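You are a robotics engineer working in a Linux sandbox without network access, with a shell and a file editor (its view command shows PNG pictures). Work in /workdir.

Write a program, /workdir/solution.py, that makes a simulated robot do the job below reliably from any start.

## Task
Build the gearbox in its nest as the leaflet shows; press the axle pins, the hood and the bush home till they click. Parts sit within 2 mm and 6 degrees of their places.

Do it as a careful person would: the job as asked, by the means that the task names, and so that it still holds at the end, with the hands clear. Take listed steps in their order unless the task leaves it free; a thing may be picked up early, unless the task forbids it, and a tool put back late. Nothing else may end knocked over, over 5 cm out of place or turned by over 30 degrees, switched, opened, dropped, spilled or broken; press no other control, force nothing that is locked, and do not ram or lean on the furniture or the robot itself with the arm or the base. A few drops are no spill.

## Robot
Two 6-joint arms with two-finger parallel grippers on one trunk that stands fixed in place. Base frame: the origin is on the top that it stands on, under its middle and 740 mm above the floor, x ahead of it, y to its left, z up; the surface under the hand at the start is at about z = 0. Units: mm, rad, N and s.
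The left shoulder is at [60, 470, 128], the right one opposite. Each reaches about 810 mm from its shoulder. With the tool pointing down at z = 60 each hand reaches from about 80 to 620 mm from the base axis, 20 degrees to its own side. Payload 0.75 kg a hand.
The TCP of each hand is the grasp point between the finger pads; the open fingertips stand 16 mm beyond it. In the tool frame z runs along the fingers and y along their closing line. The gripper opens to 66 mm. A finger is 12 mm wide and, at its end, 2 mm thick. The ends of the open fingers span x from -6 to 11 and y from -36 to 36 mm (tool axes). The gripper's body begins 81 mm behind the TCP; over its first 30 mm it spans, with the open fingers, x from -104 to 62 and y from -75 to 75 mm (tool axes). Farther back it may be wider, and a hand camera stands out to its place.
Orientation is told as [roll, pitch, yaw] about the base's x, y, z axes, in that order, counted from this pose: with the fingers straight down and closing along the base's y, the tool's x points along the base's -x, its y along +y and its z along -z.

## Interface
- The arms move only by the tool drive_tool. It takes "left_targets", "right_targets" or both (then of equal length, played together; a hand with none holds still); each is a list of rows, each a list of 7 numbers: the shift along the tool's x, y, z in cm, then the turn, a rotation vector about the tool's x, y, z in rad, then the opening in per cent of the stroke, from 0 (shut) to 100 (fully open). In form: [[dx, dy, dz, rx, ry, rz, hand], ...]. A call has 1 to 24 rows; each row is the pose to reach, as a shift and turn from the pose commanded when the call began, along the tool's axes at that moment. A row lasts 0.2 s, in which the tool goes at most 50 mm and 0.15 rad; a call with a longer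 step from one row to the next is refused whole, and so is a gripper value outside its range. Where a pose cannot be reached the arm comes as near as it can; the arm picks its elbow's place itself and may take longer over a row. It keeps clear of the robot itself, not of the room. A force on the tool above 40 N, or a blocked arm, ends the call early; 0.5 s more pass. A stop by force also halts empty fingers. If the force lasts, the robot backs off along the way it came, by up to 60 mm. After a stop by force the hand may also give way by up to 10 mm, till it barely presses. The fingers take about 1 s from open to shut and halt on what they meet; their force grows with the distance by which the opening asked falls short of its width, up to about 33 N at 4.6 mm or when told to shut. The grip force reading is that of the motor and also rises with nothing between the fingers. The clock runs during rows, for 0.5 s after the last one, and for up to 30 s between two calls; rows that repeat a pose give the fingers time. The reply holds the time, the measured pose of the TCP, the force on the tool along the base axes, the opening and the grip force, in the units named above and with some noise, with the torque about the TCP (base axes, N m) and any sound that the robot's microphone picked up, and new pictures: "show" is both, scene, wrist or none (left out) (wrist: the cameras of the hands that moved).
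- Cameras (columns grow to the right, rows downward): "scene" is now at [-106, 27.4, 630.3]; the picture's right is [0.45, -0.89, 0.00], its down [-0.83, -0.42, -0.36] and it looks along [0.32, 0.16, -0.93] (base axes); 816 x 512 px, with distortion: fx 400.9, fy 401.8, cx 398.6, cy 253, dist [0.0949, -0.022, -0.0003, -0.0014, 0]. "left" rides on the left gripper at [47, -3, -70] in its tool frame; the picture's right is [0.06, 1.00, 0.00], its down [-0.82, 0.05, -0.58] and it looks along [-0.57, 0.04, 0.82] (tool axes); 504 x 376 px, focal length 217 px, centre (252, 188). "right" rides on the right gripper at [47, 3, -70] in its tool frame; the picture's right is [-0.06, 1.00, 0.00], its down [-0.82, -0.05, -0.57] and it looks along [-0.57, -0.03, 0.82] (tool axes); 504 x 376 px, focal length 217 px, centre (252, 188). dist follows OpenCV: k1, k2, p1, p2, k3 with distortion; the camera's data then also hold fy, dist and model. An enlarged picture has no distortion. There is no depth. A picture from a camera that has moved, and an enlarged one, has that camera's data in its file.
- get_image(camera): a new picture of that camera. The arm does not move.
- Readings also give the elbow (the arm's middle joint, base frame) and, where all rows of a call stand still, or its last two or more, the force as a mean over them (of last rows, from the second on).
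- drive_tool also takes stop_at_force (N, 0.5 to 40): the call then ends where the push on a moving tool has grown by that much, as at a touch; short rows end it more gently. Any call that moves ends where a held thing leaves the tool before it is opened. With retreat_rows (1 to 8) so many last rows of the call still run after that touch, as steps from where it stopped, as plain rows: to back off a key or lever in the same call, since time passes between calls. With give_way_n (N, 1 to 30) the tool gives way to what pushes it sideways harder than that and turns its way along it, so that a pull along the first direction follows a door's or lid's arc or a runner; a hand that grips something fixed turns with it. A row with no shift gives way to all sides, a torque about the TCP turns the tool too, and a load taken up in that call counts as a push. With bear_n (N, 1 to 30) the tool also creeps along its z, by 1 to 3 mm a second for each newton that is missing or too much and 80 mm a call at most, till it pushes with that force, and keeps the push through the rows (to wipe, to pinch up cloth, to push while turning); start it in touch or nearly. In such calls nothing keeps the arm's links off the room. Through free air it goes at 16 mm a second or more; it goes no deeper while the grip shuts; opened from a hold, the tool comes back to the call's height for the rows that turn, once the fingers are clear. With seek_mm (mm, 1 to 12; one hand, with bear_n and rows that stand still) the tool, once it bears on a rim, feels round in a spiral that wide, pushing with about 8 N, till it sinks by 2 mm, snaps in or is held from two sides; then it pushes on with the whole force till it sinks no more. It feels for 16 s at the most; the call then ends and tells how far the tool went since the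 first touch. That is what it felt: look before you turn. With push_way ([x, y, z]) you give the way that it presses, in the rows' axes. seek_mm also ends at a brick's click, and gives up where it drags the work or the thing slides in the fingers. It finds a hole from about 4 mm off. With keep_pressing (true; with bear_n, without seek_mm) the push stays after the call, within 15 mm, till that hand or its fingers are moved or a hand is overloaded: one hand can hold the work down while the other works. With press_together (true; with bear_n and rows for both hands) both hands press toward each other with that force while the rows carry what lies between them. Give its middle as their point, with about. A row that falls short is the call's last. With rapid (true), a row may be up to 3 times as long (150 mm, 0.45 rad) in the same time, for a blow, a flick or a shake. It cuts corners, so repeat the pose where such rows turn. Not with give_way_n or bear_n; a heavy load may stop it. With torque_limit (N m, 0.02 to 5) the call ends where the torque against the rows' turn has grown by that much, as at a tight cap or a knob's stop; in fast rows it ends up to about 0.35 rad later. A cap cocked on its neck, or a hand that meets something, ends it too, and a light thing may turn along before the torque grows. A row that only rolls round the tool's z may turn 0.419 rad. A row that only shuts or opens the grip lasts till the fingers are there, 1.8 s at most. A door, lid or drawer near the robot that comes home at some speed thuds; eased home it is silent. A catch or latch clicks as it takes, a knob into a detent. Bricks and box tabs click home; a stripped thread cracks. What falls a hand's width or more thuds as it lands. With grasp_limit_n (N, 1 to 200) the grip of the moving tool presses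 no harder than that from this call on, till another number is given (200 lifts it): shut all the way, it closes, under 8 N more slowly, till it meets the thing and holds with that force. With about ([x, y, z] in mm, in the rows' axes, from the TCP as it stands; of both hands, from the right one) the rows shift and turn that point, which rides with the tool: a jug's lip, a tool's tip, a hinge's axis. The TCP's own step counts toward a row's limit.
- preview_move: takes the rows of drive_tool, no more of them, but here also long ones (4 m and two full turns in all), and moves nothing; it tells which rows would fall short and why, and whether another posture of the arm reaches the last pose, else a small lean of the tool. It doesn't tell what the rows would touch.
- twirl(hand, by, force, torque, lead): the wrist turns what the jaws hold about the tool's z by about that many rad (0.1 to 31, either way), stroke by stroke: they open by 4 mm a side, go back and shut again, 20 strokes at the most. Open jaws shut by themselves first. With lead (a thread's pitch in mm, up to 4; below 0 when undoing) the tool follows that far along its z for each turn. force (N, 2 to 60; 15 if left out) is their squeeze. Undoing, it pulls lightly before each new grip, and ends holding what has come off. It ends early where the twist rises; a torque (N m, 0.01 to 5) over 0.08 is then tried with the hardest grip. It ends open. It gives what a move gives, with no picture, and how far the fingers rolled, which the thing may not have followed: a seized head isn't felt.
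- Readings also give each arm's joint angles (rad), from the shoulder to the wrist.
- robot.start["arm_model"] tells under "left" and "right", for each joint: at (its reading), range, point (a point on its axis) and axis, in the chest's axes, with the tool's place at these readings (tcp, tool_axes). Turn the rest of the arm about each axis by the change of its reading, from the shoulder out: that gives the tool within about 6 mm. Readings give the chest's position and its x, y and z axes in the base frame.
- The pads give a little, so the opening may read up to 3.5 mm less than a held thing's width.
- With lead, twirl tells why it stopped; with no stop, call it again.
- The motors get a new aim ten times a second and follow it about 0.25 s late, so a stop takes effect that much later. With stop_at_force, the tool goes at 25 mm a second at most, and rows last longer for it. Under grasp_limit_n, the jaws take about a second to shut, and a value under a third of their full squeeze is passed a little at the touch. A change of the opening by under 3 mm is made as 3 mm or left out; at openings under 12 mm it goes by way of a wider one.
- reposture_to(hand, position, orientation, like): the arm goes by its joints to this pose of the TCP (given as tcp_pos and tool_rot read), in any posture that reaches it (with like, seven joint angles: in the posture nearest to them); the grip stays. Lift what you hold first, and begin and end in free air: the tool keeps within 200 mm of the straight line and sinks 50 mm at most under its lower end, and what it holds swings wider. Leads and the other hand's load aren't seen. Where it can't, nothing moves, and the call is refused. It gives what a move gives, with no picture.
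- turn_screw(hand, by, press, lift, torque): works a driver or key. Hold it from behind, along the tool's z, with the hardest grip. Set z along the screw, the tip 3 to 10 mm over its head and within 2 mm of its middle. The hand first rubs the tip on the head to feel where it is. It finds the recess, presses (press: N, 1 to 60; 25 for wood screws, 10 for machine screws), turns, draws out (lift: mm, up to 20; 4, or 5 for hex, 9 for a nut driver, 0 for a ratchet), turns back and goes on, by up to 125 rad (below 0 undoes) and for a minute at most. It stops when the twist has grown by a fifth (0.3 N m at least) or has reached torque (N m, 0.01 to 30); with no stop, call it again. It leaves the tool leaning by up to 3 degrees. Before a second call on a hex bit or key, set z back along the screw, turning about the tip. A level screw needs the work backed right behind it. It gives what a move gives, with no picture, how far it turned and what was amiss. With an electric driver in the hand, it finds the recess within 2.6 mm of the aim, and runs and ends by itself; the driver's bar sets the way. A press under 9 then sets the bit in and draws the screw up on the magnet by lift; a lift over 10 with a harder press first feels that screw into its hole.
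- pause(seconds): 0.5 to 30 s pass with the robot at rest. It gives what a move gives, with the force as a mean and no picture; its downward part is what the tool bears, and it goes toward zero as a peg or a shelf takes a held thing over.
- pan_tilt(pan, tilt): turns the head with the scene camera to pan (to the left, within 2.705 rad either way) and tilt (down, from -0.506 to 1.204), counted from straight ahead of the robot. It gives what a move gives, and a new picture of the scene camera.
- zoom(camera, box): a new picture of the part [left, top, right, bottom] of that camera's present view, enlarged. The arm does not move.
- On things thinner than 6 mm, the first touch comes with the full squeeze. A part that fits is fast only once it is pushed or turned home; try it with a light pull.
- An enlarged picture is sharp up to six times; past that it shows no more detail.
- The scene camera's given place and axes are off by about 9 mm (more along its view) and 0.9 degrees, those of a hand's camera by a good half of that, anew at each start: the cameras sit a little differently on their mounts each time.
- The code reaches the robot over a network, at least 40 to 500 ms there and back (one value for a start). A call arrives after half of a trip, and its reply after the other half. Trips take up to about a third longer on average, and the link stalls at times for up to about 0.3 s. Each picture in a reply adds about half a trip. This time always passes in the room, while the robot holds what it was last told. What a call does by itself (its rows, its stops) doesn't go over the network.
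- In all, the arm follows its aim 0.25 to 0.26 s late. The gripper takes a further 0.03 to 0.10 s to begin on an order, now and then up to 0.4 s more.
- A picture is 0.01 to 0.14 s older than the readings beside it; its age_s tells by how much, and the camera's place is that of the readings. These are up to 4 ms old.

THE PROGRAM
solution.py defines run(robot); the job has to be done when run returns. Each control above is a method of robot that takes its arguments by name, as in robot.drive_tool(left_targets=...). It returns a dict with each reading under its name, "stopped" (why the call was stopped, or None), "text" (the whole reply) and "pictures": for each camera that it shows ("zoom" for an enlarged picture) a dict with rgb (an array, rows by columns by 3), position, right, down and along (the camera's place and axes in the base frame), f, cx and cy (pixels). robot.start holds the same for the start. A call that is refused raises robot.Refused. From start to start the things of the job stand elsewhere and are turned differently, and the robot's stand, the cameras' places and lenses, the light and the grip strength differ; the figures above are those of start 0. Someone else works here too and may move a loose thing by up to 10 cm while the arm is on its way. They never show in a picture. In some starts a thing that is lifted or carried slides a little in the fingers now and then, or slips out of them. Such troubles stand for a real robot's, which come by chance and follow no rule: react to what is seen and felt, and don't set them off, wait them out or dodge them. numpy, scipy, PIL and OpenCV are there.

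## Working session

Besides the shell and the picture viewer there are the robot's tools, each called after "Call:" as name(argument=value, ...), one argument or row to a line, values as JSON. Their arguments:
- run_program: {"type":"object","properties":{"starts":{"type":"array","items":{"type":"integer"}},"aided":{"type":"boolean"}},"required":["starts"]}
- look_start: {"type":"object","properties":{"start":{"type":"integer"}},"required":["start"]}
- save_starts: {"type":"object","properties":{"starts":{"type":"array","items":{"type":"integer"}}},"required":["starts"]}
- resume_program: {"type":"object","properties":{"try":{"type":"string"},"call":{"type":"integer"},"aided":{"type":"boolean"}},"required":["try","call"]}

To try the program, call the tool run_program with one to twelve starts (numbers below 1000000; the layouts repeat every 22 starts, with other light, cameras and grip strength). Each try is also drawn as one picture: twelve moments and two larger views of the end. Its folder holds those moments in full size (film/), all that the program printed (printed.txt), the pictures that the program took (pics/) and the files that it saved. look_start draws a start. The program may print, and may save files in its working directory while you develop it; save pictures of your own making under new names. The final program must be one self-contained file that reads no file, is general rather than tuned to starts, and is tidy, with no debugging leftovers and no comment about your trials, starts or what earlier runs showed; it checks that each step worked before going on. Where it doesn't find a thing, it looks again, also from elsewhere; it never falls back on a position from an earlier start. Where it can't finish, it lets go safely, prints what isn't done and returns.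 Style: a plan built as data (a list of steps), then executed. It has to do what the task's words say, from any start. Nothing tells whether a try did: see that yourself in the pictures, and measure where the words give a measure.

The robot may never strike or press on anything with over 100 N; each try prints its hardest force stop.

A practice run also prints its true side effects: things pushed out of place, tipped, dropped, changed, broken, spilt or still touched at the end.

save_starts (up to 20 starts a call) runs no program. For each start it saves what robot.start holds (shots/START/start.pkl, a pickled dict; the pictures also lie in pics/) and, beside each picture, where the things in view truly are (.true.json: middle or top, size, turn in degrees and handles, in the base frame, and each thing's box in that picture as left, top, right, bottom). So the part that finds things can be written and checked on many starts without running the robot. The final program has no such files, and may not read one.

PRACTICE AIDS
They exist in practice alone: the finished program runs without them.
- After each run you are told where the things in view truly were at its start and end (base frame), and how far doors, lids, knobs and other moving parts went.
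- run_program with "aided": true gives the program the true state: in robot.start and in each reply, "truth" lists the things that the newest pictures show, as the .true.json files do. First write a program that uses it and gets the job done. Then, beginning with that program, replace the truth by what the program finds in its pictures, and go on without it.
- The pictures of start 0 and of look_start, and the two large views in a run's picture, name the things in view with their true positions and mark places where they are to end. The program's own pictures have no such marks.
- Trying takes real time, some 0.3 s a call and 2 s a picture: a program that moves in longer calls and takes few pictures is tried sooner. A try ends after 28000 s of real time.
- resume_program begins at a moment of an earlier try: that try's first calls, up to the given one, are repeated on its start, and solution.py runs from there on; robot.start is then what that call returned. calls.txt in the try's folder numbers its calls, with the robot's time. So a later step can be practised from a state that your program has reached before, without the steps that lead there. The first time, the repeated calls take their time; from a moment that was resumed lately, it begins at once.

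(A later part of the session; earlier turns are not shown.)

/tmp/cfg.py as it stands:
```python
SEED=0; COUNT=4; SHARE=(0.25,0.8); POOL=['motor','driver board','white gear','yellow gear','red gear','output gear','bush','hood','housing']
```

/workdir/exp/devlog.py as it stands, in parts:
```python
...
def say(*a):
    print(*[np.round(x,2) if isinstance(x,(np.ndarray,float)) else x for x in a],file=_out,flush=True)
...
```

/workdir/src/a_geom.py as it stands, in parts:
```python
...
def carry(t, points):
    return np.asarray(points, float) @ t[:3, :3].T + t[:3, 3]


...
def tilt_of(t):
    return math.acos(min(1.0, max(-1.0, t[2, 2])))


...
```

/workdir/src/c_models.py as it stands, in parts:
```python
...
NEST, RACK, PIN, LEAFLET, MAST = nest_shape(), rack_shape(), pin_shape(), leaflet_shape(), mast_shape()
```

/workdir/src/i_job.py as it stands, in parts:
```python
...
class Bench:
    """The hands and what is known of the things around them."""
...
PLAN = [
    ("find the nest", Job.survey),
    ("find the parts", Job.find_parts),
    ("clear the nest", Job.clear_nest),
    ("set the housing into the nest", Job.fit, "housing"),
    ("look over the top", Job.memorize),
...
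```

```bash
cd /workdir && cat > exp/pindrop.py <<'EOF'

PLAN[:] = PLAN[:8] + PLAN[-1:]
_tp=Bench.track_pin
def _track(self,part):
    f=_tp(self,part)
    say('   FOUND',f.score,carry(f.pose,PIN.middle),np.degrees(tilt_of(f.pose)))
    if 'truth' in self.robot.start:
        for cam in ('scene','left'):
          for t in self.robot.robot.get_image(camera=cam).get('truth',[]):
            if 'axle' in t['name']: say('   TRUTH',t['name'],t['centre'],'tilt',t.get('tilt'))
    return f
Bench.track_pin=_track
ATTEMPTS=4
EOF
echo "SEED=0; COUNT=3; SHARE=(0.1,0.95); POOL=['pin 1','pin 2','pin 3']" > /tmp/cfg.py; ./build exp/devlog.py exp/drop.py /tmp/cfg.py exp/pindrop.py
```

```text
(no output)
```

Call:
run_program(
  starts=[3,15],
  aided=true,
)

```text
start 3: the program ran to its end; ended at 458 s after 345 calls; force stops 0; side effects: none; picture: runs/041_start3/film.png
truly, at the start (base frame, mm): gear housing middle [64.0, -153.0, 20.0], turned -16.0 degrees; white gear middle [179.0, 237.0, 18.0], turned 89.0 degrees; yellow gear middle [180.0, 297.0, 18.0], turned 89.0 degrees; red gear middle [179.0, 177.0, 18.0], turned 89.0 degrees; output gear middle [235.0, 41.0, 10.0], turned -130.0 degrees; worm motor middle [265.0, -186.0, 8.0], turned -15.0 degrees; motor driver board middle [179.0, -360.0, 7.0], turned 15.0 degrees; gearbox hood middle [-48.0, 186.0, 10.0], turned 37.0 degrees; output bush middle [306.0, -284.0, 6.0], turned -47.0 degrees; gear parts board middle [134.0, 237.0, 9.0], turned 89.0 degrees; housing parts board middle [100.0, -220.0, 6.0], turned 85.0 degrees
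truly, at the end (base frame, mm): gear housing middle [130.0, 20.0, 23.0], turned 90.0 degrees; white gear middle [180.0, 236.0, 18.0], turned 90.0 degrees; yellow gear middle [180.0, 296.0, 18.0], turned 90.0 degrees; red gear middle [179.0, 176.0, 18.0], turned 90.0 degrees; output gear middle [235.0, 41.0, 10.0], turned -130.0 degrees; worm motor middle [265.0, -186.0, 8.0], turned -15.0 degrees; motor driver board middle [179.0, -360.0, 7.0], turned 15.0 degrees; axle pin middle [122.0, 8.0, 23.0], turned 90.0 degrees; gearbox hood middle [-48.0, 186.0, 10.0], turned 37.0 degrees; output bush middle [306.0, -284.0, 6.0], turned -47.0 degrees; gear parts board middle [135.0, 237.0, 9.0], turned 90.0 degrees; housing parts board middle [100.0, -220.0, 6.0], turned 85.0 degrees
Setback: the pin 1 slipped out of the fingers
Setback: the pin 1 is not in its seat
Setback: no hand can take the pin 1 as it lies
Setback: no hand can take the pin 1 as it lies
Not done: press the first axle pin home; press the second axle pin home; press the third axle pin home

start 15: the program ran to its end; ended at 950 s after 750 calls; force stops 3, the hardest at 54 N; side effects: none; picture: runs/041_start15/film.png
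truly, at the start (base frame, mm): gear housing middle [10.0, -187.0, 19.0], turned 70.0 degrees; white gear middle [283.0, 233.0, 18.0], turned 73.0 degrees; yellow gear middle [301.0, 290.0, 18.0], turned 73.0 degrees; red gear middle [265.0, 176.0, 18.0], turned 73.0 degrees; output gear middle [74.0, 126.0, 10.0], turned -152.0 degrees; worm motor middle [316.0, -139.0, 8.0], turned -60.0 degrees; motor driver board middle [284.0, -301.0, 7.0], turned -53.0 degrees; gearbox hood middle [-35.0, 200.0, 10.0], turned -66.0 degrees; output bush middle [263.0, -214.0, 6.0], turned 123.0 degrees; gear parts board middle [240.0, 246.0, 9.0], turned 73.0 degrees; housing parts board middle [107.0, -195.0, 6.0], turned 87.0 degrees
truly, at the end (base frame, mm): gear housing middle [130.0, 20.0, 23.0], turned 90.0 degrees; white gear middle [283.0, 233.0, 18.0], turned 73.0 degrees; yellow gear middle [301.0, 290.0, 18.0], turned 73.0 degrees; red gear middle [266.0, 176.0, 18.0], turned 73.0 degrees; output gear middle [74.0, 126.0, 10.0], turned -152.0 degrees; worm motor middle [316.0, -139.0, 8.0], turned -60.0 degrees; motor driver board middle [284.0, -301.0, 7.0], turned -53.0 degrees; axle pin middle [122.0, 5.0, 23.0], turned 49.0 degrees; axle pin middle [132.0, 23.0, 23.0], turned 57.0 degrees; axle pin middle [164.0, 145.0, 2.0], turned 171.0 degrees; gearbox hood middle [-35.0, 200.0, 10.0], turned -66.0 degrees; output bush middle [263.0, -214.0, 6.0], turned 123.0 degrees; gear parts board middle [240.0, 246.0, 9.0], turned 73.0 degrees; housing parts board middle [107.0, -195.0, 6.0], turned 87.0 degrees
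Setback: the housing slipped out of the fingers
Setback: the pin 1 slipped out of the fingers
Setback: the pin 2 slipped out of the fingers
Setback: the fingers missed the pin 2
Setback: the pin 3 slipped out of the fingers
Setback: the fingers missed the pin 3
Setback: the fingers missed the pin 3
Setback: the fingers missed the pin 3
Not done: press the third axle pin home
```

```bash
cd /workdir; ls runs | tail -8; wc -l src/*; grep -n "FOUND\|TRUTH\|UPEND\|shut\|limit\|SETBACK" runs/041*/out.txt | cut -c1-220 | head -80
```

```text
040_start133
040_start134
040_start138
040_start139
040_start141
040_start145
041_start15
041_start3
   288 src/a_geom.py
   183 src/b_fit.py
   138 src/c_models.py
   254 src/c_search.py
   293 src/d_arm.py
   103 src/e_hand.py
    66 src/e_head.py
    72 src/f_parts.py
   103 src/g_room.py
   164 src/h_grasp.py
   679 src/i_job.py
  2343 total
runs/041_start15/out.txt:39:  shut 57.0 57.8 [ 0.32  2.27  2.17  0.44  0.06 -0.07]
runs/041_start15/out.txt:41:SETBACK the housing slipped out of the fingers
runs/041_start15/out.txt:50:  shut 57.0 57.8 [ 0.8  -0.1   0.66  0.02 -0.17  0.11]
runs/041_start15/out.txt:87:  shut 2.4 4.0 [-0.04  0.55  0.1   0.29 -0.09 -0.05]
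runs/041_start15/out.txt:93:SETBACK the pin 1 slipped out of the fingers
runs/041_start15/out.txt:101:   FOUND 0.59 [170.32 143.26  11.01] 0.57
runs/041_start15/out.txt:102:   TRUTH axle pin [169.0, 143.0, 12.0] tilt 0
runs/041_start15/out.txt:103:   TRUTH axle pin [197.0, 223.0, 17.0] tilt 0
runs/041_start15/out.txt:104:   TRUTH axle pin [207.0, 256.0, 17.0] tilt 0
runs/041_start15/out.txt:105:   TRUTH axle pin [169.0, 143.0, 12.0] tilt 0
runs/041_start15/out.txt:106:   TRUTH axle pin [197.0, 223.0, 17.0] tilt 0
runs/041_start15/out.txt:107:   TRUTH axle pin [207.0, 256.0, 17.0] tilt 0
runs/041_start15/out.txt:115:  shut 2.4 4.0 [ 0.37 -0.57 -0.38 -0.2  -0.19  0.05]
runs/041_start15/out.txt:154:  shut 2.4 4.0 [ 0.13  0.09  0.81  0.12 -0.13  0.24]
runs/041_start15/out.txt:160:SETBACK the pin 2 slipped out of the fingers
runs/041_start15/out.txt:171:   FOUND 0.52 [179.66  37.4    1.98] 90.0
runs/041_start15/out.txt:172:   TRUTH axle pin [122.0, 5.0, 23.0] tilt 0
runs/041_start15/out.txt:173:   TRUTH axle pin [157.0, 100.0, 20.0] tilt 0
runs/041_start15/out.txt:174:   TRUTH axle pin [207.0, 256.0, 17.0] tilt 0
runs/041_start15/out.txt:175:   TRUTH axle pin [122.0, 5.0, 23.0] tilt 0
runs/041_start15/out.txt:176:   TRUTH axle pin [157.0, 100.0, 20.0] tilt 0
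runs/041_start15/out.txt:177:   TRUTH axle pin [207.0, 256.0, 17.0] tilt 0
runs/041_start15/out.txt:178:UPEND pin 2 right 37.1 width 3.4 leans [  0.  -48.7] tilts [90.  41.3] [3. 0. 6.]
runs/041_start15/out.txt:189:  shut 0.0 3.4 [-3.43 -1.16  1.35 -0.22 -0.44 -0.03]
runs/041_start15/out.txt:190:SETBACK the fingers missed the pin 2
runs/041_start15/out.txt:200:   FOUND 0.55 [157.8   98.65  15.34] 0.33
runs/041_start15/out.txt:201:   TRUTH axle pin [122.0, 5.0, 23.0] tilt 0
runs/041_start15/out.txt:202:   TRUTH axle pin [157.0, 100.0, 20.0] tilt 0
runs/041_start15/out.txt:203:   TRUTH axle pin [207.0, 256.0, 17.0] tilt 0
runs/041_start15/out.txt:204:   TRUTH axle pin [122.0, 5.0, 23.0] tilt 0
runs/041_start15/out.txt:205:   TRUTH axle pin [157.0, 100.0, 20.0] tilt 0
runs/041_start15/out.txt:206:   TRUTH axle pin [207.0, 256.0, 17.0] tilt 0
runs/041_start15/out.txt:213:  shut 2.4 4.0 [0.31 0.49 0.32 0.44 0.02 0.01]
runs/041_start15/out.txt:251:  shut 2.4 4.0 [-0.24 -0.32  0.32  0.06 -0.07  0.14]
runs/041_start15/out.txt:257:SETBACK the pin 3 slipped out of the fingers
runs/041_start15/out.txt:264:   FOUND 0.53 [90.88 84.73 12.37] 94.37
runs/041_start15/out.txt:265:   TRUTH axle pin [122.0, 5.0, 23.0] tilt 0
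runs/041_start15/out.txt:266:   TRUTH axle pin [132.0, 23.0, 23.0] tilt 0
runs/041_start15/out.txt:267:   TRUTH axle pin [164.0, 145.0, 2.0] tilt 90
runs/041_start15/out.txt:268:   TRUTH axle pin [122.0, 5.0, 23.0] tilt 0
runs/041_start15/out.txt:269:   TRUTH axle pin [132.0, 23.0, 23.0] tilt 0
runs/041_start15/out.txt:270:   TRUTH axle pin [164.0, 145.0, 2.0] tilt 90
runs/041_start15/out.txt:271:UPEND pin 3 left 32.59 width 3.75 leans [-9.74 48.7 ] tilts [94.37 35.93] [ 1.77  0.   14.85]
runs/041_start15/out.txt:278:   ! 575 drive_tool stopped in row 3 (left hand): the force on the tool passed its limit at 49 N (the readings are from after the  None []
runs/041_start15/out.txt:280:  shut 0.0 3.75 [-9.2   0.61  0.7  -0.31  0.13 -0.01]
runs/041_start15/out.txt:281:SETBACK the fingers missed the pin 3
runs/041_start15/out.txt:288:   FOUND 0.49 [91.1  85.47 13.25] 93.73
runs/041_start15/out.txt:289:   TRUTH axle pin [122.0, 5.0, 23.0] tilt 0
runs/041_start15/out.txt:290:   TRUTH axle pin [132.0, 23.0, 23.0] tilt 0
runs/041_start15/out.txt:291:   TRUTH axle pin [164.0, 145.0, 2.0] tilt 90
runs/041_start15/out.txt:292:   TRUTH axle pin [122.0, 5.0, 23.0] tilt 0
runs/041_start15/out.txt:293:   TRUTH axle pin [132.0, 23.0, 23.0] tilt 0
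runs/041_start15/out.txt:294:   TRUTH axle pin [164.0, 145.0, 2.0] tilt 90
runs/041_start15/out.txt:295:UPEND pin 3 left 24.78 width 4.0 leans [-19.48  48.7 ] tilts [93.73 25.55] [ 1.    0.   21.07]
runs/041_start15/out.txt:300:   ! 634 drive_tool stopped in row 6 (left hand): the force on the tool passed its limit at 51 N (the readings are from after the  None []
runs/041_start15/out.txt:302:   ! 635 drive_tool stopped in row 3 (left hand): the force on the tool passed its limit at 54 N (the readings are from after the  None []
runs/041_start15/out.txt:304:  shut 0.0 4.0 [-7.79 -0.59  4.57  0.03 -0.43  0.17]
runs/041_start15/out.txt:305:SETBACK the fingers missed the pin 3
runs/041_start15/out.txt:319:   FOUND 0.48 [103.81  -7.18  25.41] 0.44
runs/041_start15/out.txt:320:   TRUTH axle pin [122.0, 5.0, 23.0] tilt 0
runs/041_start15/out.txt:321:   TRUTH axle pin [132.0, 23.0, 23.0] tilt 0
runs/041_start15/out.txt:322:   TRUTH axle pin [164.0, 145.0, 2.0] tilt 90
runs/041_start15/out.txt:323:   TRUTH axle pin [122.0, 5.0, 23.0] tilt 0
runs/041_start15/out.txt:324:   TRUTH axle pin [132.0, 23.0, 23.0] tilt 0
runs/041_start15/out.txt:325:   TRUTH axle pin [164.0, 145.0, 2.0] tilt 90
runs/041_start15/out.txt:332:  shut 0.0 4.0 [ 0.62 -0.17  0.69  0.1  -0.09  0.13]
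runs/041_start15/out.txt:333:SETBACK the fingers missed the pin 3
runs/041_start3/out.txt:36:  shut 57.2 57.8 [ 0.23  0.22  0.63  0.24 -0.11 -0.02]
runs/041_start3/out.txt:81:  shut 2.4 4.0 [ 0.5   0.05  0.31 -0.13 -0.19  0.06]
runs/041_start3/out.txt:87:SETBACK the pin 1 slipped out of the fingers
runs/041_start3/out.txt:97:   FOUND 0.61 [ 98.31 170.89  16.43] 0.31
runs/041_start3/out.txt:98:   TRUTH axle pin [99.0, 167.0, 17.0] tilt 0
runs/041_start3/out.txt:99:   TRUTH axle pin [99.0, 201.0, 17.0] tilt 0
runs/041_start3/out.txt:100:   TRUTH axle pin [99.0, 236.0, 17.0] tilt 0
runs/041_start3/out.txt:101:   TRUTH axle pin [99.0, 167.0, 17.0] tilt 0
runs/041_start3/out.txt:102:   TRUTH axle pin [99.0, 201.0, 17.0] tilt 0
runs/041_start3/out.txt:103:   TRUTH axle pin [99.0, 236.0, 17.0] tilt 0
runs/041_start3/out.txt:113:  shut 2.8 4.0 [ 0.24  0.54  0.28  0.22 -0.05 -0.11]
runs/041_start3/out.txt:155:SETBACK the pin 1 is not in its seat
runs/041_start3/out.txt:160:   FOUND 0.62 [91.19 -5.92  4.68] 86.82
```

```bash
cd /workdir; cat src/i_job.py
```

```text
# ---------------------------------------------------------------- knowing where things are

PANS = [(0.55, -0.55), (1.15, -1.15), (0.0, 1.75, -1.75)]
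SURVEY = [(0, 0, 95, 0, 0), (10, 30, 62, 0, 0), (40, 20, 65, 0.9, 0), (0, 0, 75, -1.1, 0), (0, -20, 62, 0.2, -0.4)]
SLOTS = (-35, 0, 35)
PLAIN, SURE, LIKELY = 0.48, 0.33, 0.26


def believed(fit, name):
    if fit.score < LIKELY:
        raise Setback("the %s is nowhere to be seen" % name)
    return fit.pose


class Bench:
    """The hands and what is known of the things around them."""

    def __init__(self, robot):
        self.robot, self.ear = robot, Ear()
        self.hands = [Hand(robot, "left", self.ear), Hand(robot, "right", self.ear)]
        self.head, self.room, self.parts = Head(robot), Room(), make_parts()
        self.planner = Planner(robot, self.hands, self.room)
        self.nest = self.housing = self.rack = self.bare = None
        self.slots = list(SLOTS)
        self.views = []

    def travel(self, hand, goal):
        """Up, over and down to a pose, with the other hand out of the way."""
        if goal is not hand.home:
            self.park([other for other in self.hands if other is not hand])
        load = hand.burden()
        start, above = cruising(hand.grip, load), cruising(goal, load)
        way = steps(hand.grip, start, 14) + self.room.route(hand, start, above, hand.opening, load) + steps(above, goal, 14)
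        self.views = []
        if not hand.follow(hand.angles_along(way)):
            raise Setback("the %s hand was stopped on its way" % hand.side)

    def park(self, hands=None):
        for hand in self.hands if hands is None else hands:
            if norm(gap(hand.grip, hand.home)[:3]) > 40:
                self.travel(hand, hand.home)

    def search(self, shape, symmetry, rest):
        """The best fit of an upright thing as the head sees it; the head turns further till it is sure."""
        self.park()
        places, fits = table_places(search_step(shape), rest), []
        for pans in PANS:
            self.views += [self.head.overview(pan) for pan in pans if pan not in [view.pan for view in self.views]]
            fits += [identify(shape, symmetry, view, places) for view in self.views if view.pan in pans]
            note("  search", round(shape.radius), np.array([f.score for f in fits]), best_of(fits).pose[:3, 3], np.degrees(yaw_of(best_of(fits).pose)), np.degrees(tilt_of(best_of(fits).pose)))  #dev
            if best_of(fits).score > SURE:
                break
        return best_of(fits)

    def things(self, part):
        """The shapes and poses of the known things other than the part."""
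        things = [(NEST, self.nest)] + [(other.shape, other.pose) for other in self.parts.values() if other is not part]
        return [(shape, where) for shape, where in things + [(self.stock(), self.rack)] * (not part.racked) if where is not None]

    def overlook(self, place):
        """Brings a hand's camera over a place, if it can; returns that hand."""
        self.park()
        vantage = self.planner.vantage(place)
        if vantage is not None:
            vantage.hand.jaws = STROKE
            self.travel(vantage.hand, vantage.pick)
            return vantage.hand

    def inspect(self, part, place):
        """The best fit of a part that may lie any way up near a place, as a hand sees it."""
        hand, shape, fits = self.overlook(place), part.shape, []
        if hand is not None:
            view = discount(hand.look(), self.things(part))
            for patch in patches(shape, part.symmetry, view, np.r_[place[:2], 12] + lattice(np.eye(3)[:2], (45, 45), (shape.radius / 4,) * 2), 3):
                if best_of(fits).score < PLAIN:
                    views = [view, discount(hand.look(patch, 2 * shape.radius + 30), self.things(part))]
                    fits.append(spot_fallen(shape, part.symmetry, patch, views))
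                    note("  inspect", part.name, patch, fits[-1].score, carry(fits[-1].pose, shape.middle), "tilt", np.degrees(tilt_of(fits[-1].pose)), "pic", views[-1].n); mark("inspect", views, [(part.name, fits[-1].pose)])  #dev
        return best_of(fits)

    def track_down(self, part):
        """A part's best fit: upright on the top or, where it is not so or may have fallen, any way up."""
        fell, part.fell = part.fell, None
        fit = Fit(np.eye(4)) if fell is None or part.long else self.inspect(part, fell)
        if fit.score > PLAIN:
            return fit
        upright = self.search(part.shape, part.symmetry, part.rest)
        if part.long or fell is None and upright.score > SURE:
            return upright
        places = [upright.pose[:3, 3]] * int(upright.score > LIKELY)
        for view in self.views[:2]:
            view = view if fell is None else changes(view, self.head.first[view.pan])
            places += patches(part.shape, part.symmetry, view, table_places(part.shape.radius / 4, 10), 3)
        for k, place in enumerate(places):
            if fit.score < PLAIN and all(norm(place[:2] - other[:2]) > 25 for other in places[:k]):
                fit = best_of([fit, self.inspect(part, place)])
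        return fit if fit.score > LIKELY else upright

    def memorize(self):
        """Takes pictures of the top in which a small thing that falls later will stand out."""
        self.park()
        self.head.first.update({pan: self.head.overview(pan) for pan in PANS[0]})

    def track_pin(self, part):
        """The best fit of a pin that has fallen: below the place where it was lost, or where the head sees something new."""
        self.park()
        fell, fit = part.fell, Fit(np.eye(4))
        places = [place for pan in PANS[0] for place in specks(self.head.overview(pan), self.head.first[pan])]
        places = [fell] + sorted(places, key=lambda place: norm(place - fell))
        note("  specks", np.round(places).tolist())  #dev
        places = [place for k, place in enumerate(places) if all(norm(place[:2] - other[:2]) > 9 for other in places[:k])]
        taken = [other.pose[:3, 3] for other in self.parts.values() if other.pin and other.seated]
        taken += [carry(self.rack, (x, 0, 0)) for x in self.slots]
        for place in places[:12]:
            hand = self.overlook(place) if fit.score < PLAIN else None
            if hand is not None:
                found = spot_pin(place, hand.looks(np.r_[place[:2], 10], 65), self.things(part))
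                note("  inspect", part.name, place, found.score, carry(found.pose, PIN.middle), "tilt", np.degrees(tilt_of(found.pose)), "pic", len(PICS) - 1); FITS.append(dict(tag="pin", views=[(n, PICS[n]["frame"]) for n in (len(PICS) - 2, len(PICS) - 1)], items=[(part.name, found.pose)], place=place, others=[(s is NEST, len(s.a), w) for s, w in self.things(part)]))  #dev
                if tilt_of(found.pose) > 0.3 or all(norm(found.pose[:2, 3] - other[:2]) > 6 for other in taken):
                    fit = best_of([fit, found])
        return fit

    def survey(self):
        """Finds the nest, and by it learns how the joints and the head's camera err."""
        guess = self.nest = levelled(believed(self.search(NEST, 1, 0.0), "nest"))
        guess[2, 3], views = 0.0, self.views[:2]
        seen = [best_of(spot(NEST, [guess], view, 20, spread(20, 20, 10, 0.02, 0.02, 0.1))) for view in views]
        for view, fit in zip(views, seen):
            self.head.align(view, fit.pose, guess)
        self.room.leaflet = find_leaflet(views).pose
        for hand in self.hands:
            hand.sightings = []
            for x, y, z, yaw, pitch in SURVEY:
                grip = pitched(downward(guess[:3, 3] + [x, y * hand.sign, z], -hand.sign * (math.pi / 2 + yaw)), pitch)
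                while self.room.clearance([grip], hand.opening)[0] < 25 and grip[0, 3] < 300:
                    grip[0, 3] += 5
                self.travel(hand, grip)
                self.sight_nest(hand, guess)
            if len(hand.sightings) < 3:
                raise Setback("the %s hand's camera does not find the nest" % hand.side)
        for view, fit in zip(views, seen):
            self.head.align(view, fit.pose, self.nest)
        note("  nest", self.nest[:3, 3], np.degrees(yaw_of(self.nest)), [np.round(h.offsets * 1e3) for h in self.hands])  #dev
        note("  res", np.abs([gap(h.chain.forward(q + h.offsets)[0] @ s, self.nest) * DEG for h in self.hands for q, s in h.sightings]).max(0))  #dev
        self.room.leaflet = find_leaflet(views).pose
        self.head.covers.append((LEAFLET, self.room.leaflet))
        self.housing, self.bare = raised(self.nest, NEST_FLOOR), bare_places(views)
        self.park()
        self.views = views

    def sight_nest(self, hand, guess):
        views, first = [hand.look()], not hand.sightings
        heights, yaws, reach, tilt = ((-12, 0, 12), np.arange(-2, 3) * 0.04, 35, 0.08) if first else ((0,), (0,), 15, 0.04)
        starts = [self.nest @ flat_pose(0, 0, z, yaw) for z in heights for yaw in yaws]
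        prior = spread(20, 20, 8, tilt, tilt, 0.1)
        fit = best_of(spot(NEST, starts, views[0], reach, prior))
        if fit.score > 0.3:
            views.append(hand.look(carry(fit.pose, NEST.middle), 110))
            fit = refine(NEST, fit.pose, views, prior, 1.5)
            hand.sightings.append((views[-1].q, inv(views[-1].grip) @ fit.pose))
            note("  nest", fit.score, fit.count, gap(fit.pose, self.nest) * DEG, "pic", views[-1].n); mark("nest", views, [("nest", fit.pose)])  #dev
            self.nest = calibrate(self.hands, guess)

    def find(self, part):
        if part.racked:
            self.rack = believed(self.search(RACK, 2, 5.0), "rack of pins") if self.rack is None else self.rack
            part.pose = self.rack @ pose((self.slots[0], 0, 0))
        else:
            part.pose = believed(self.track_pin(part) if part.pin else self.track_down(part), part.name)

    def find_parts(self):
        for part in self.parts.values():
            if part.pose is None and not part.pin:
                self.find(part)

    def clutter(self, part):
        return cKDTree(np.vstack([carry(where, shape.cloud()) for shape, where in self.things(part)]))

    def stock(self):
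        """The rack with the pins that are left in it."""
        shape = Shape().add(RACK, np.eye(4))
        for x in self.slots:
            shape.add(PIN, pose((x, 0, 0)))
        return shape.done()

    def assembly(self, nest, but=None):
        """What is built so far, in the housing's frame."""
        shape = Shape().add(NEST, pose(-NEST_FLOOR * UP)) if nest else Shape()
        for part in self.parts.values():
            if part.seated and part is not but:
                shape.add(part.shape, part.seat)
        return shape.done()

    def sight_assembly(self, views, others=()):
        """The housing's pose as a hand's camera now has it."""
        fit = refine_about(self.assembly(True), self.housing, views, spread(1.2, 1.2, 0.5, 0.004, 0.004, 0.01), 2.2, others)
        if self.parts["housing"].seated and not any(shape.radius > 50 for shape, _ in others):
            others = [*others, (NEST, raised(fit.pose, -NEST_FLOOR))]
            fit = refine_about(self.assembly(False), fit.pose, views, spread(0.5, 0.5, 0.15, 0.002, 0.002, 0.006), 0.9, others)
        note("  asm", fit.score, fit.count, gap(fit.pose, self.housing) * DEG)  #dev
        return fit.pose if fit.score > 0.25 else self.housing

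    def sight_part(self, hand, part):
        """Finds a loose part, and any close beside it, from above."""
        view = hand.look()
        if part.pin:
            return self.sight_rack(hand, part, view) if part.racked else None
        fits = spot_loose(part.shape, part.symmetry, part.pose, view, 20)[:3]
        views = [view, hand.look(carry(fits[0].pose, part.shape.middle), part.span)] if fits else []
        prior = spread(5, 5, 4, 0.08, 0.08, 0.2)
        fit = best_of(refine_round(part.shape, part.symmetry, fit.pose, views, prior, 2) for fit in fits)
        if fits and tilt_of(fit.pose) < 0.05:
            fit = refine(part.shape, fit.pose, views, spread(5, 5, 4, 0.012, 0.012, 0.2), 1.5, anchor=levelled(fit.pose))
        note("  sight", part.name, np.array([f.score for f in fits]), fit.score, judged(part.shape, fit, view).score, fit.pose[:3, 3], np.degrees(tilt_of(fit.pose)), gap(fit.pose, part.pose) * DEG, "pic", view.n); mark("sight", views, [(part.name, fit.pose)])  #dev
        if judged(part.shape, fit, view).score < LIKELY:
            part.pose, part.fell = None, part.pose[:3, 3]
            raise Setback("the %s is not where it was" % part.name)
        part.pose = fit.pose
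        for other in self.parts.values():
            if other is not part and not other.seated and not other.pin and other.pose is not None:
                if norm(gap(other.pose, part.pose)[:2]) < other.shape.radius + part.shape.radius + 20:
                    fit = best_of(spot_loose(other.shape, other.symmetry, other.pose, view, 12))
                    other.pose = fit.pose if fit.score > 0.45 and fit.count > 50 else other.pose

    def sight_rack(self, hand, part, view):
        starts = [self.rack @ flat_pose(0, 0, z, yaw) for z in (-5, 0, 5) for yaw in np.arange(-2, 3) * 0.05]
        prior = spread(20, 20, 5, 0.006, 0.006, 0.2)
        fit = best_of(judged(RACK, fit, view) for fit in spot(RACK, [levelled(start) for start in starts], view, 20, prior))
        if fit.score < LIKELY:
            self.rack = part.pose = None
            raise Setback("the rack of pins is not where it was")
        views = [view, hand.look(carry(fit.pose, (self.slots[0], 0, 10)), 70)]
        self.rack = best_of(refine(self.stock(), raised(levelled(fit.pose), z), views, prior, 1.5) for z in (-2, 0, 2)).pose
        pin = refine(PIN, self.rack @ pose((self.slots[0], 0, 0)), views[1:], spread(0.2, 0.2, 0.3, 0.03, 0.03, 1e-4), 1.5, [(RACK, self.rack)])
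        note("  sight rack", fit.score, "pin", pin.score, self.rack[:3, 3], gap(pin.pose, part.pose) * DEG, "pic", view.n); mark("rack", views, [("rack", self.rack), ("pin 1", pin.pose)])  #dev
        part.pose = self.rack @ pose((self.slots[0], 0, 0))
        if pin.score < 0.3:
            self.slots.append(self.slots.pop(0))
            part.pose = None
            raise Setback("no pin stands in that hole of the rack")

    def sight_again(self, hand, part):
        """Corrects a loose part's pose from close by."""
        shape, where = (self.stock(), self.rack) if part.racked else (part.shape, part.pose)
        views = hand.looks(carry(part.pose, part.shape.middle), 50 if part.pin else part.span)
        prior = spread(3, 3, *((1.2, 0.015, 0.015) if tilt_of(where) < 0.1 else (3, 0.05, 0.05)), 0.05)
        fit = refine(shape, where, views, prior, 3)
        if fit.score < 0.55 and not part.racked:
            starts = [where @ flat_pose(0, 0, 0, yaw) for yaw in phases(part.symmetry, 3)]
            fit = best_of([fit] + [refine_round(shape, part.symmetry, other.pose, views, prior) for other in spot(shape, starts, views[1], 12, prior)])
< truncated lines 253-394 >
...gmin([np.inf if grasp is None else grasp.cost + 3 * (k // 2) for k, grasp in enumerate(grasps)])])
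        self.put_down(hand, hand.grasp.seat @ inv(hand.grasp.hold))

    def put_down(self, hand, place):
        self.travel(hand, raised(place, 14) @ inv(hand.held))
        if hand.grasp.upright:
            self.sight_load(hand, True)
        hand.settle(raised(place, 5) @ inv(hand.held), (4, 2.5, 0.03, 0.1))
        hand.sink(gap(hand.grip @ hand.held, place)[2] + 3)
        self.release(hand)

    def stand_up(self, part):
        """Finds a part, and turns it over on the bare top for as long as it has fallen too far to be taken as usual."""
        for _ in range(4):
            if part.pose is None:
                self.find(part)
            self.park()
            tilt, clutter, place = tilt_of(part.pose), self.clutter(part), self.free_poses(part)[0]
            if tilt < 0.2 or tilt < STEEP and self.planner.choose(part, clutter, place) is not None:
                return
            grasp = self.planner.upending(part, clutter, place[:3, 3])
            if grasp is None:
                part.pose, part.fell = None, part.pose[:3, 3]
                raise Setback("no hand can take the %s as it lies" % part.name)
            note("UPEND", part.name, grasp.hand.side, grasp.cost, "width", grasp.width, "leans", np.degrees(np.arcsin([(part.pose @ grasp.pick)[2, 0], grasp.seat[2, 0]])), "tilts", np.degrees([tilt, tilt_of(grasp.seat @ inv(grasp.hold))]), grasp.hold[:3, 3])  #dev
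            self.put_down(self.grab(part, grasp), grasp.seat @ inv(grasp.hold))
            part.pose, part.fell = None, grasp.seat[:3, 3]
        raise Setback("the %s does not stand up" % part.name)

    def clear_nest(self):
        """Takes away what lies in the nest, or where the hands will work beside it."""
        self.find_parts()
        for part in self.parts.values():
            for move in (self.stand_up, self.set_aside):
                if part.pose is not None and not part.seated:
                    points = np.abs(carry(inv(self.housing) @ part.pose, part.shape.cloud()))
                    if ((points[:, 0] < 78) & (points[:, 1] < 44)).any():
                        note("ASIDE", part.name)  #dev
                        move(part)

    def fit(self, name):
        """Brings a part to its seat and sees that it is home, and that all before it still are."""
        part, hand = self.parts[name], None
        if not part.placed:
            hand = self.bring(part)
        self.confirm(part, hand)
        self.secure(part)

    def bring(self, part):
        """Takes a part from where it lies to its seat; returns the hand that did."""
        hand = next((hand for hand in self.hands if hand.load is part), None)
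        if hand is None:
            self.stand_up(part)
            clutter, seat = self.clutter(part), self.housing @ part.seat
            direct, free = (self.planner.choose(part, clutter, goal) for goal in (seat, None))
            if free is not None and not part.racked and (direct is None or direct.cost > free.cost + 15):
                note("ASIDE", part.name, direct and direct.cost, free.cost)  #dev
                self.set_aside(part)
            hand = self.take(part, seat)
        clicks = self.ear.clicks
        part.felt = self.insert(hand, part, facing(hand.grasp.seat))
        part.clicked = part.click and self.ear.clicks > clicks
        if part.click:
            self.push(hand, part, self.housing @ part.seat @ inv(hand.held))
        self.release(hand)
        part.placed, part.clicked = True, part.click and self.ear.clicks > clicks
        return hand

    def confirm(self, part, hand=None):
        """Looks at a part in its seat, and presses it down where it has not clicked or stands proud."""
        for attempt in range(3):
            if part.seated or part.clicked:
                break
            hand = hand or self.hover(part, 0.0, 30).hand
            height = self.sight_seat(hand, part)
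            if height is None:
                part.placed, part.pose, part.fell = False, None, (self.housing @ part.seat)[:3, 3]
                raise Setback("the %s is not in its seat" % part.name)
            if height < 0.7 and attempt == 2 if part.click else min(height, (height + part.felt) / 2) < 2.0:
                break
            if attempt == 2:
                part.placed, part.pose = part.pin, raised(self.housing @ part.seat, height)
                raise Setback("the %s does not go home" % part.name)
            hand = self.press_on(part, max(height, 0.0))
        part.pose, part.seated = self.housing @ part.seat, True

    def secure(self, last):
        """Presses parts home again for as long as fewer catches are heard to hold than have clicked."""
        clicked = [part for part in self.parts.values() if part.clicked]
        suspects = [part for part in clicked if not (part.pin and self.parts["hood"].seated)]
        suspects.sort(key=lambda part: (part.name != last.on, part is not last))
        for part in suspects:
            room = min([7.0] + [24 - 2.5 + FLOOR - gear.seat[2, 3] - gear.shape.high[2] for gear in self.parts.values() if gear.on == part.name and gear.seated])
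            for pinched in (room, 0) if part.pin and room > 2.5 else (0,):
                if self.ear.clicks - self.ear.pops < len(clicked):
                    note("SECURE", part.name, pinched)  #dev
                    self.press_on(part, 0.0, pinched)
        self.ear.clicks, self.ear.pops = len(clicked), 0

    def insert(self, hand, part, yaw):
        """Lowers the held part as far as it goes without force, a gear till it can slide; returns its height over the seat."""
        housing, clicks, top = self.housing, self.ear.clicks, max(part.entry, *part.gates, 0)
        within = np.array([1.2, 1.8, 0.022, 0.03 if part.round else 0.012])

        def goal(height, yaw=None):
            if part.symmetry != 1:
                angle = wrap((facing(hand.grip) if yaw is None else yaw) - facing(housing @ part.seat @ inv(hand.held)))
                part.seat = part.seat @ flat_pose(0, 0, 0, angle if part.round else math.pi * round(angle / math.pi))
            return raised(housing @ part.seat, height) @ inv(hand.held)

        def left():
            return gap(hand.grip @ hand.held, housing @ part.seat)[2]

        def level(height):
            return hand.grip[2, 3] - left() + height

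        def caught():
            return left() < part.catch or self.ear.clicks > clicks

        def look(views):
            return self.sight_assembly(views, [(part.shape, hand.grip @ hand.held)])

        above = goal(top + 15, yaw)
        above[:2, 3] += unit(above[:2, 3]) * max(0, 9 - self.room.clearance([above], hand.opening, hand.burden())[0])
        self.travel(hand, above)
        for number, peck in enumerate(PECKS):
            if number == 0 or part.pin:
                housing = look(self.sight_load(hand, not part.pin))
                hand.settle(goal(top), within * [2, 1.5, 1.3, 1.5], hand.held[:3, 3], 11)
            for gate in part.gates * (number == 0):
                hand.settle(goal(gate + 3.5), within, hand.held[:3, 3])
                hand.line(goal(part.entry + 5.5), pace=4)
            hand.settle(goal(part.entry), within, hand.held[:3, 3], 5.5)
            hand.creep(max(left() - part.entry - 3.5, 0.5))
            housing = look(hand.looks((hand.grip @ hand.held)[:3, 3], 45) if part.pin else self.sight_load(hand))
            aside = turn((0, 0, facing(hand.grip)))[:, :2] @ peck
            hand.close_in(nudged(goal(part.entry - 0.5), np.r_[aside, 0, 0, 0]), hand.held[:3, 3])
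            note("  hover", gap(hand.grip @ hand.held, housing @ part.seat) * DEG, "entry", part.entry, peck)  #dev
            hand.creep_to(level(part.entry - (4.5 if part.gear else 3.2)), 5.5)
            note("  sunk", gap(hand.grip @ hand.held, housing @ part.seat) * DEG, hand.force)  #dev
            if part.gear and caught():
                return left()
            if left() < max(part.entry - (1.2 if part.pin else 2.2 if part.round else 1), part.catch):
                hand.creep_to(level(part.catch - 1 if part.gear else -3), 3, plumb=True)
                note("  down", gap(hand.grip @ hand.held, housing @ part.seat) * DEG, hand.force)  #dev
                for radius in (0.8, 1.5)[:1 if part.round else 2]:
                    if not (caught() and (part.click or part.gear or left() < 1.2)) and left() < part.entry - 2.5 * part.pin:
                        hand.wiggle(radius)
                        hand.creep_to(level(-3), 1, plumb=True)
                        note("  wiggled", gap(hand.grip @ hand.held, housing @ part.seat) * DEG, hand.force)  #dev
            if caught():
                return left()
            hand.relax()
            hand.sink(left() - part.entry - (10 if part.pin else 5.5))
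        raise Setback("the %s does not enter its seat" % part.name)

    def push(self, hand, part, home, again=False):
        """Presses harder and harder till the part clicks; home is where the grip will then be."""
        clicks, start = self.ear.clicks, hand.grip
        for force in FORCES if part.click else FORCES[:1]:
            miss = gap(hand.grip, home)
            if (part.clicked and not again) or self.ear.clicks > clicks or miss[2] < -3 or norm(gap(hand.grip, start)[:2]) > 4.5:
                break
            if part.pin and norm(miss[:2]) > 1.6:
                hand.relax()
                hand.steer(raised(home, miss[2]), 0.6)
            elif part.pin and hand.fills(part.width) and hand.force[2] > PIN_GRIP:
                break
            hand.press(force)
            note("  press", force, gap(hand.grip, home) * DEG, hand.force)  #dev
            if part.pin and force > FORCES[0] and not hand.fills(part.width) and self.ear.clicks == clicks:
                hand.wiggle(force / 8)
                note("  wiggled", gap(hand.grip, home) * DEG, hand.force)  #dev
        part.clicked |= part.click and self.ear.clicks > clicks

    def hover(self, part, height, above, pinched=0.0):
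        """Brings fingertips over the top of a part that stands so high over its seat; returns their grasp."""
        top = part.top(pinched)
        top.pose = raised(self.housing @ part.seat, height)
        self.park()
        grasp = self.planner.choose(top, self.clutter(part))
        if grasp is None:
            raise Setback("no hand can press on the %s" % part.name)
        grasp.hand.jaws = top.opening
        self.travel(grasp.hand, raised(top.pose @ grasp.pick, above + pinched))
        return grasp

    def press_on(self, part, height, pinched=0.0):
        """Pushes a part home with the fingertips on its top, or pinching it so deep; returns the hand that did."""
        grasp = self.hover(part, height, 12, pinched)
        hand, where, caught = grasp.hand, raised(self.housing @ part.seat, height), self.ear.clicks - self.ear.pops
        views = hand.looks(carry(where, part.shape.middle), part.span)
        home = self.sight_assembly(views, [(part.shape, where)]) @ part.seat @ grasp.pick
        hand.settle(raised(home, height), (1.2, 1.8, 0.04, 0.1), above=6 + pinched)
        hand.creep(3)
        hand.steer(raised(home, height), 0.4)
        hand.creep_to(home[2, 3] + (height + 0.5 if pinched else -3), 4)
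        if pinched:
            hand.steer(raised(home, height), 0.3)
            hand.set_jaws(0)
        if self.ear.clicks - self.ear.pops <= caught:
            self.push(hand, part, home, again=True)
        part.clicked |= part.click and self.ear.clicks - self.ear.pops > caught
        hand.relax()
        if pinched:
            hand.set_jaws(part.width + 8)
        hand.rise(30)
        hand.set_jaws(part.opening)
        return hand

    def recover(self, giving_up=False):
        """Leaves the hands above the work and empty, but for an upright pin, which is safer in the fingers."""
        for hand in self.hands:
            if hand.load is not None and (giving_up or not (hand.load.pin and hand.grasp.upright)):
                self.unload(hand)
            if hand.grip[2, 3] < CRUISE - 8:
                hand.rise(CRUISE - hand.grip[2, 3])

    def unload(self, hand):
        """Sets what a hand holds down on the bare top or, failing that, right below."""
        part = hand.load
        part.pose = hand.grip @ hand.held
        try:
            place = min(self.free_poses(part)[:2], key=lambda place: abs(twist(hand, place @ inv(hand.held))))
            if not hand.grasp.upright:
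                place = downward(place[:3, 3], bearing(hand, place[:3, 3])) @ hand.held
                place = raised(place, -carry(place, part.shape.cloud())[:, 2].min())
            self.put_down(hand, place)
        except (Setback, self.robot.Refused):
            if hand.load is None:
                raise
            hand.creep_to(hand.grip[2, 3] - carry(hand.grip, np.vstack([hand.burden(), BULK]))[:, 2].min(), 4)
            self.release(hand)
        part.pose, part.fell = None, part.pose[:3, 3]

    def withdraw(self):
        self.recover(True)
        self.park()


# ---------------------------------------------------------------- the plan

PLAN = [
    ("find the nest", Job.survey),
    ("find the parts", Job.find_parts),
    ("clear the nest", Job.clear_nest),
    ("set the housing into the nest", Job.fit, "housing"),
    ("look over the top", Job.memorize),
    ("press the first axle pin home", Job.fit, "pin 1"),
    ("press the second axle pin home", Job.fit, "pin 2"),
    ("press the third axle pin home", Job.fit, "pin 3"),
    ("lay the motor into its pocket", Job.fit, "motor"),
    ("set the driver board on its studs", Job.fit, "driver board"),
    ("put the white gear on its pin", Job.fit, "white gear"),
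    ("put the yellow gear on its pin", Job.fit, "yellow gear"),
    ("put the red gear on its pin", Job.fit, "red gear"),
    ("put the output gear on its shaft", Job.fit, "output gear"),
    ("press the hood home", Job.fit, "hood"),
    ("press the bush home", Job.fit, "bush"),
    ("take the hands away", Job.withdraw),
]
ATTEMPTS = 7


def carry_out(job, action, arguments):
    """Tries a step till it has worked; returns whether it has."""
    for _ in range(ATTEMPTS):
        try:
            job.recover()
            action(job, *arguments)
            return True
        except (Setback, job.robot.Refused) as setback:
            note("SETBACK", setback)  #dev
            print("Setback:", setback)
    return False


def run(robot):
    job = Job(robot)
    for number, (title, action, *arguments) in enumerate(PLAN):
        note("==", title, "call", robot.n, "clock", max(hand.reply["clock"] for hand in job.hands))  #dev
        if not carry_out(job, action, arguments):
            carry_out(job, Job.withdraw, ())
            print("Not done:", "; ".join(step[0] for step in PLAN[number:-1]))
            return
    print("The gearbox is built.")
```

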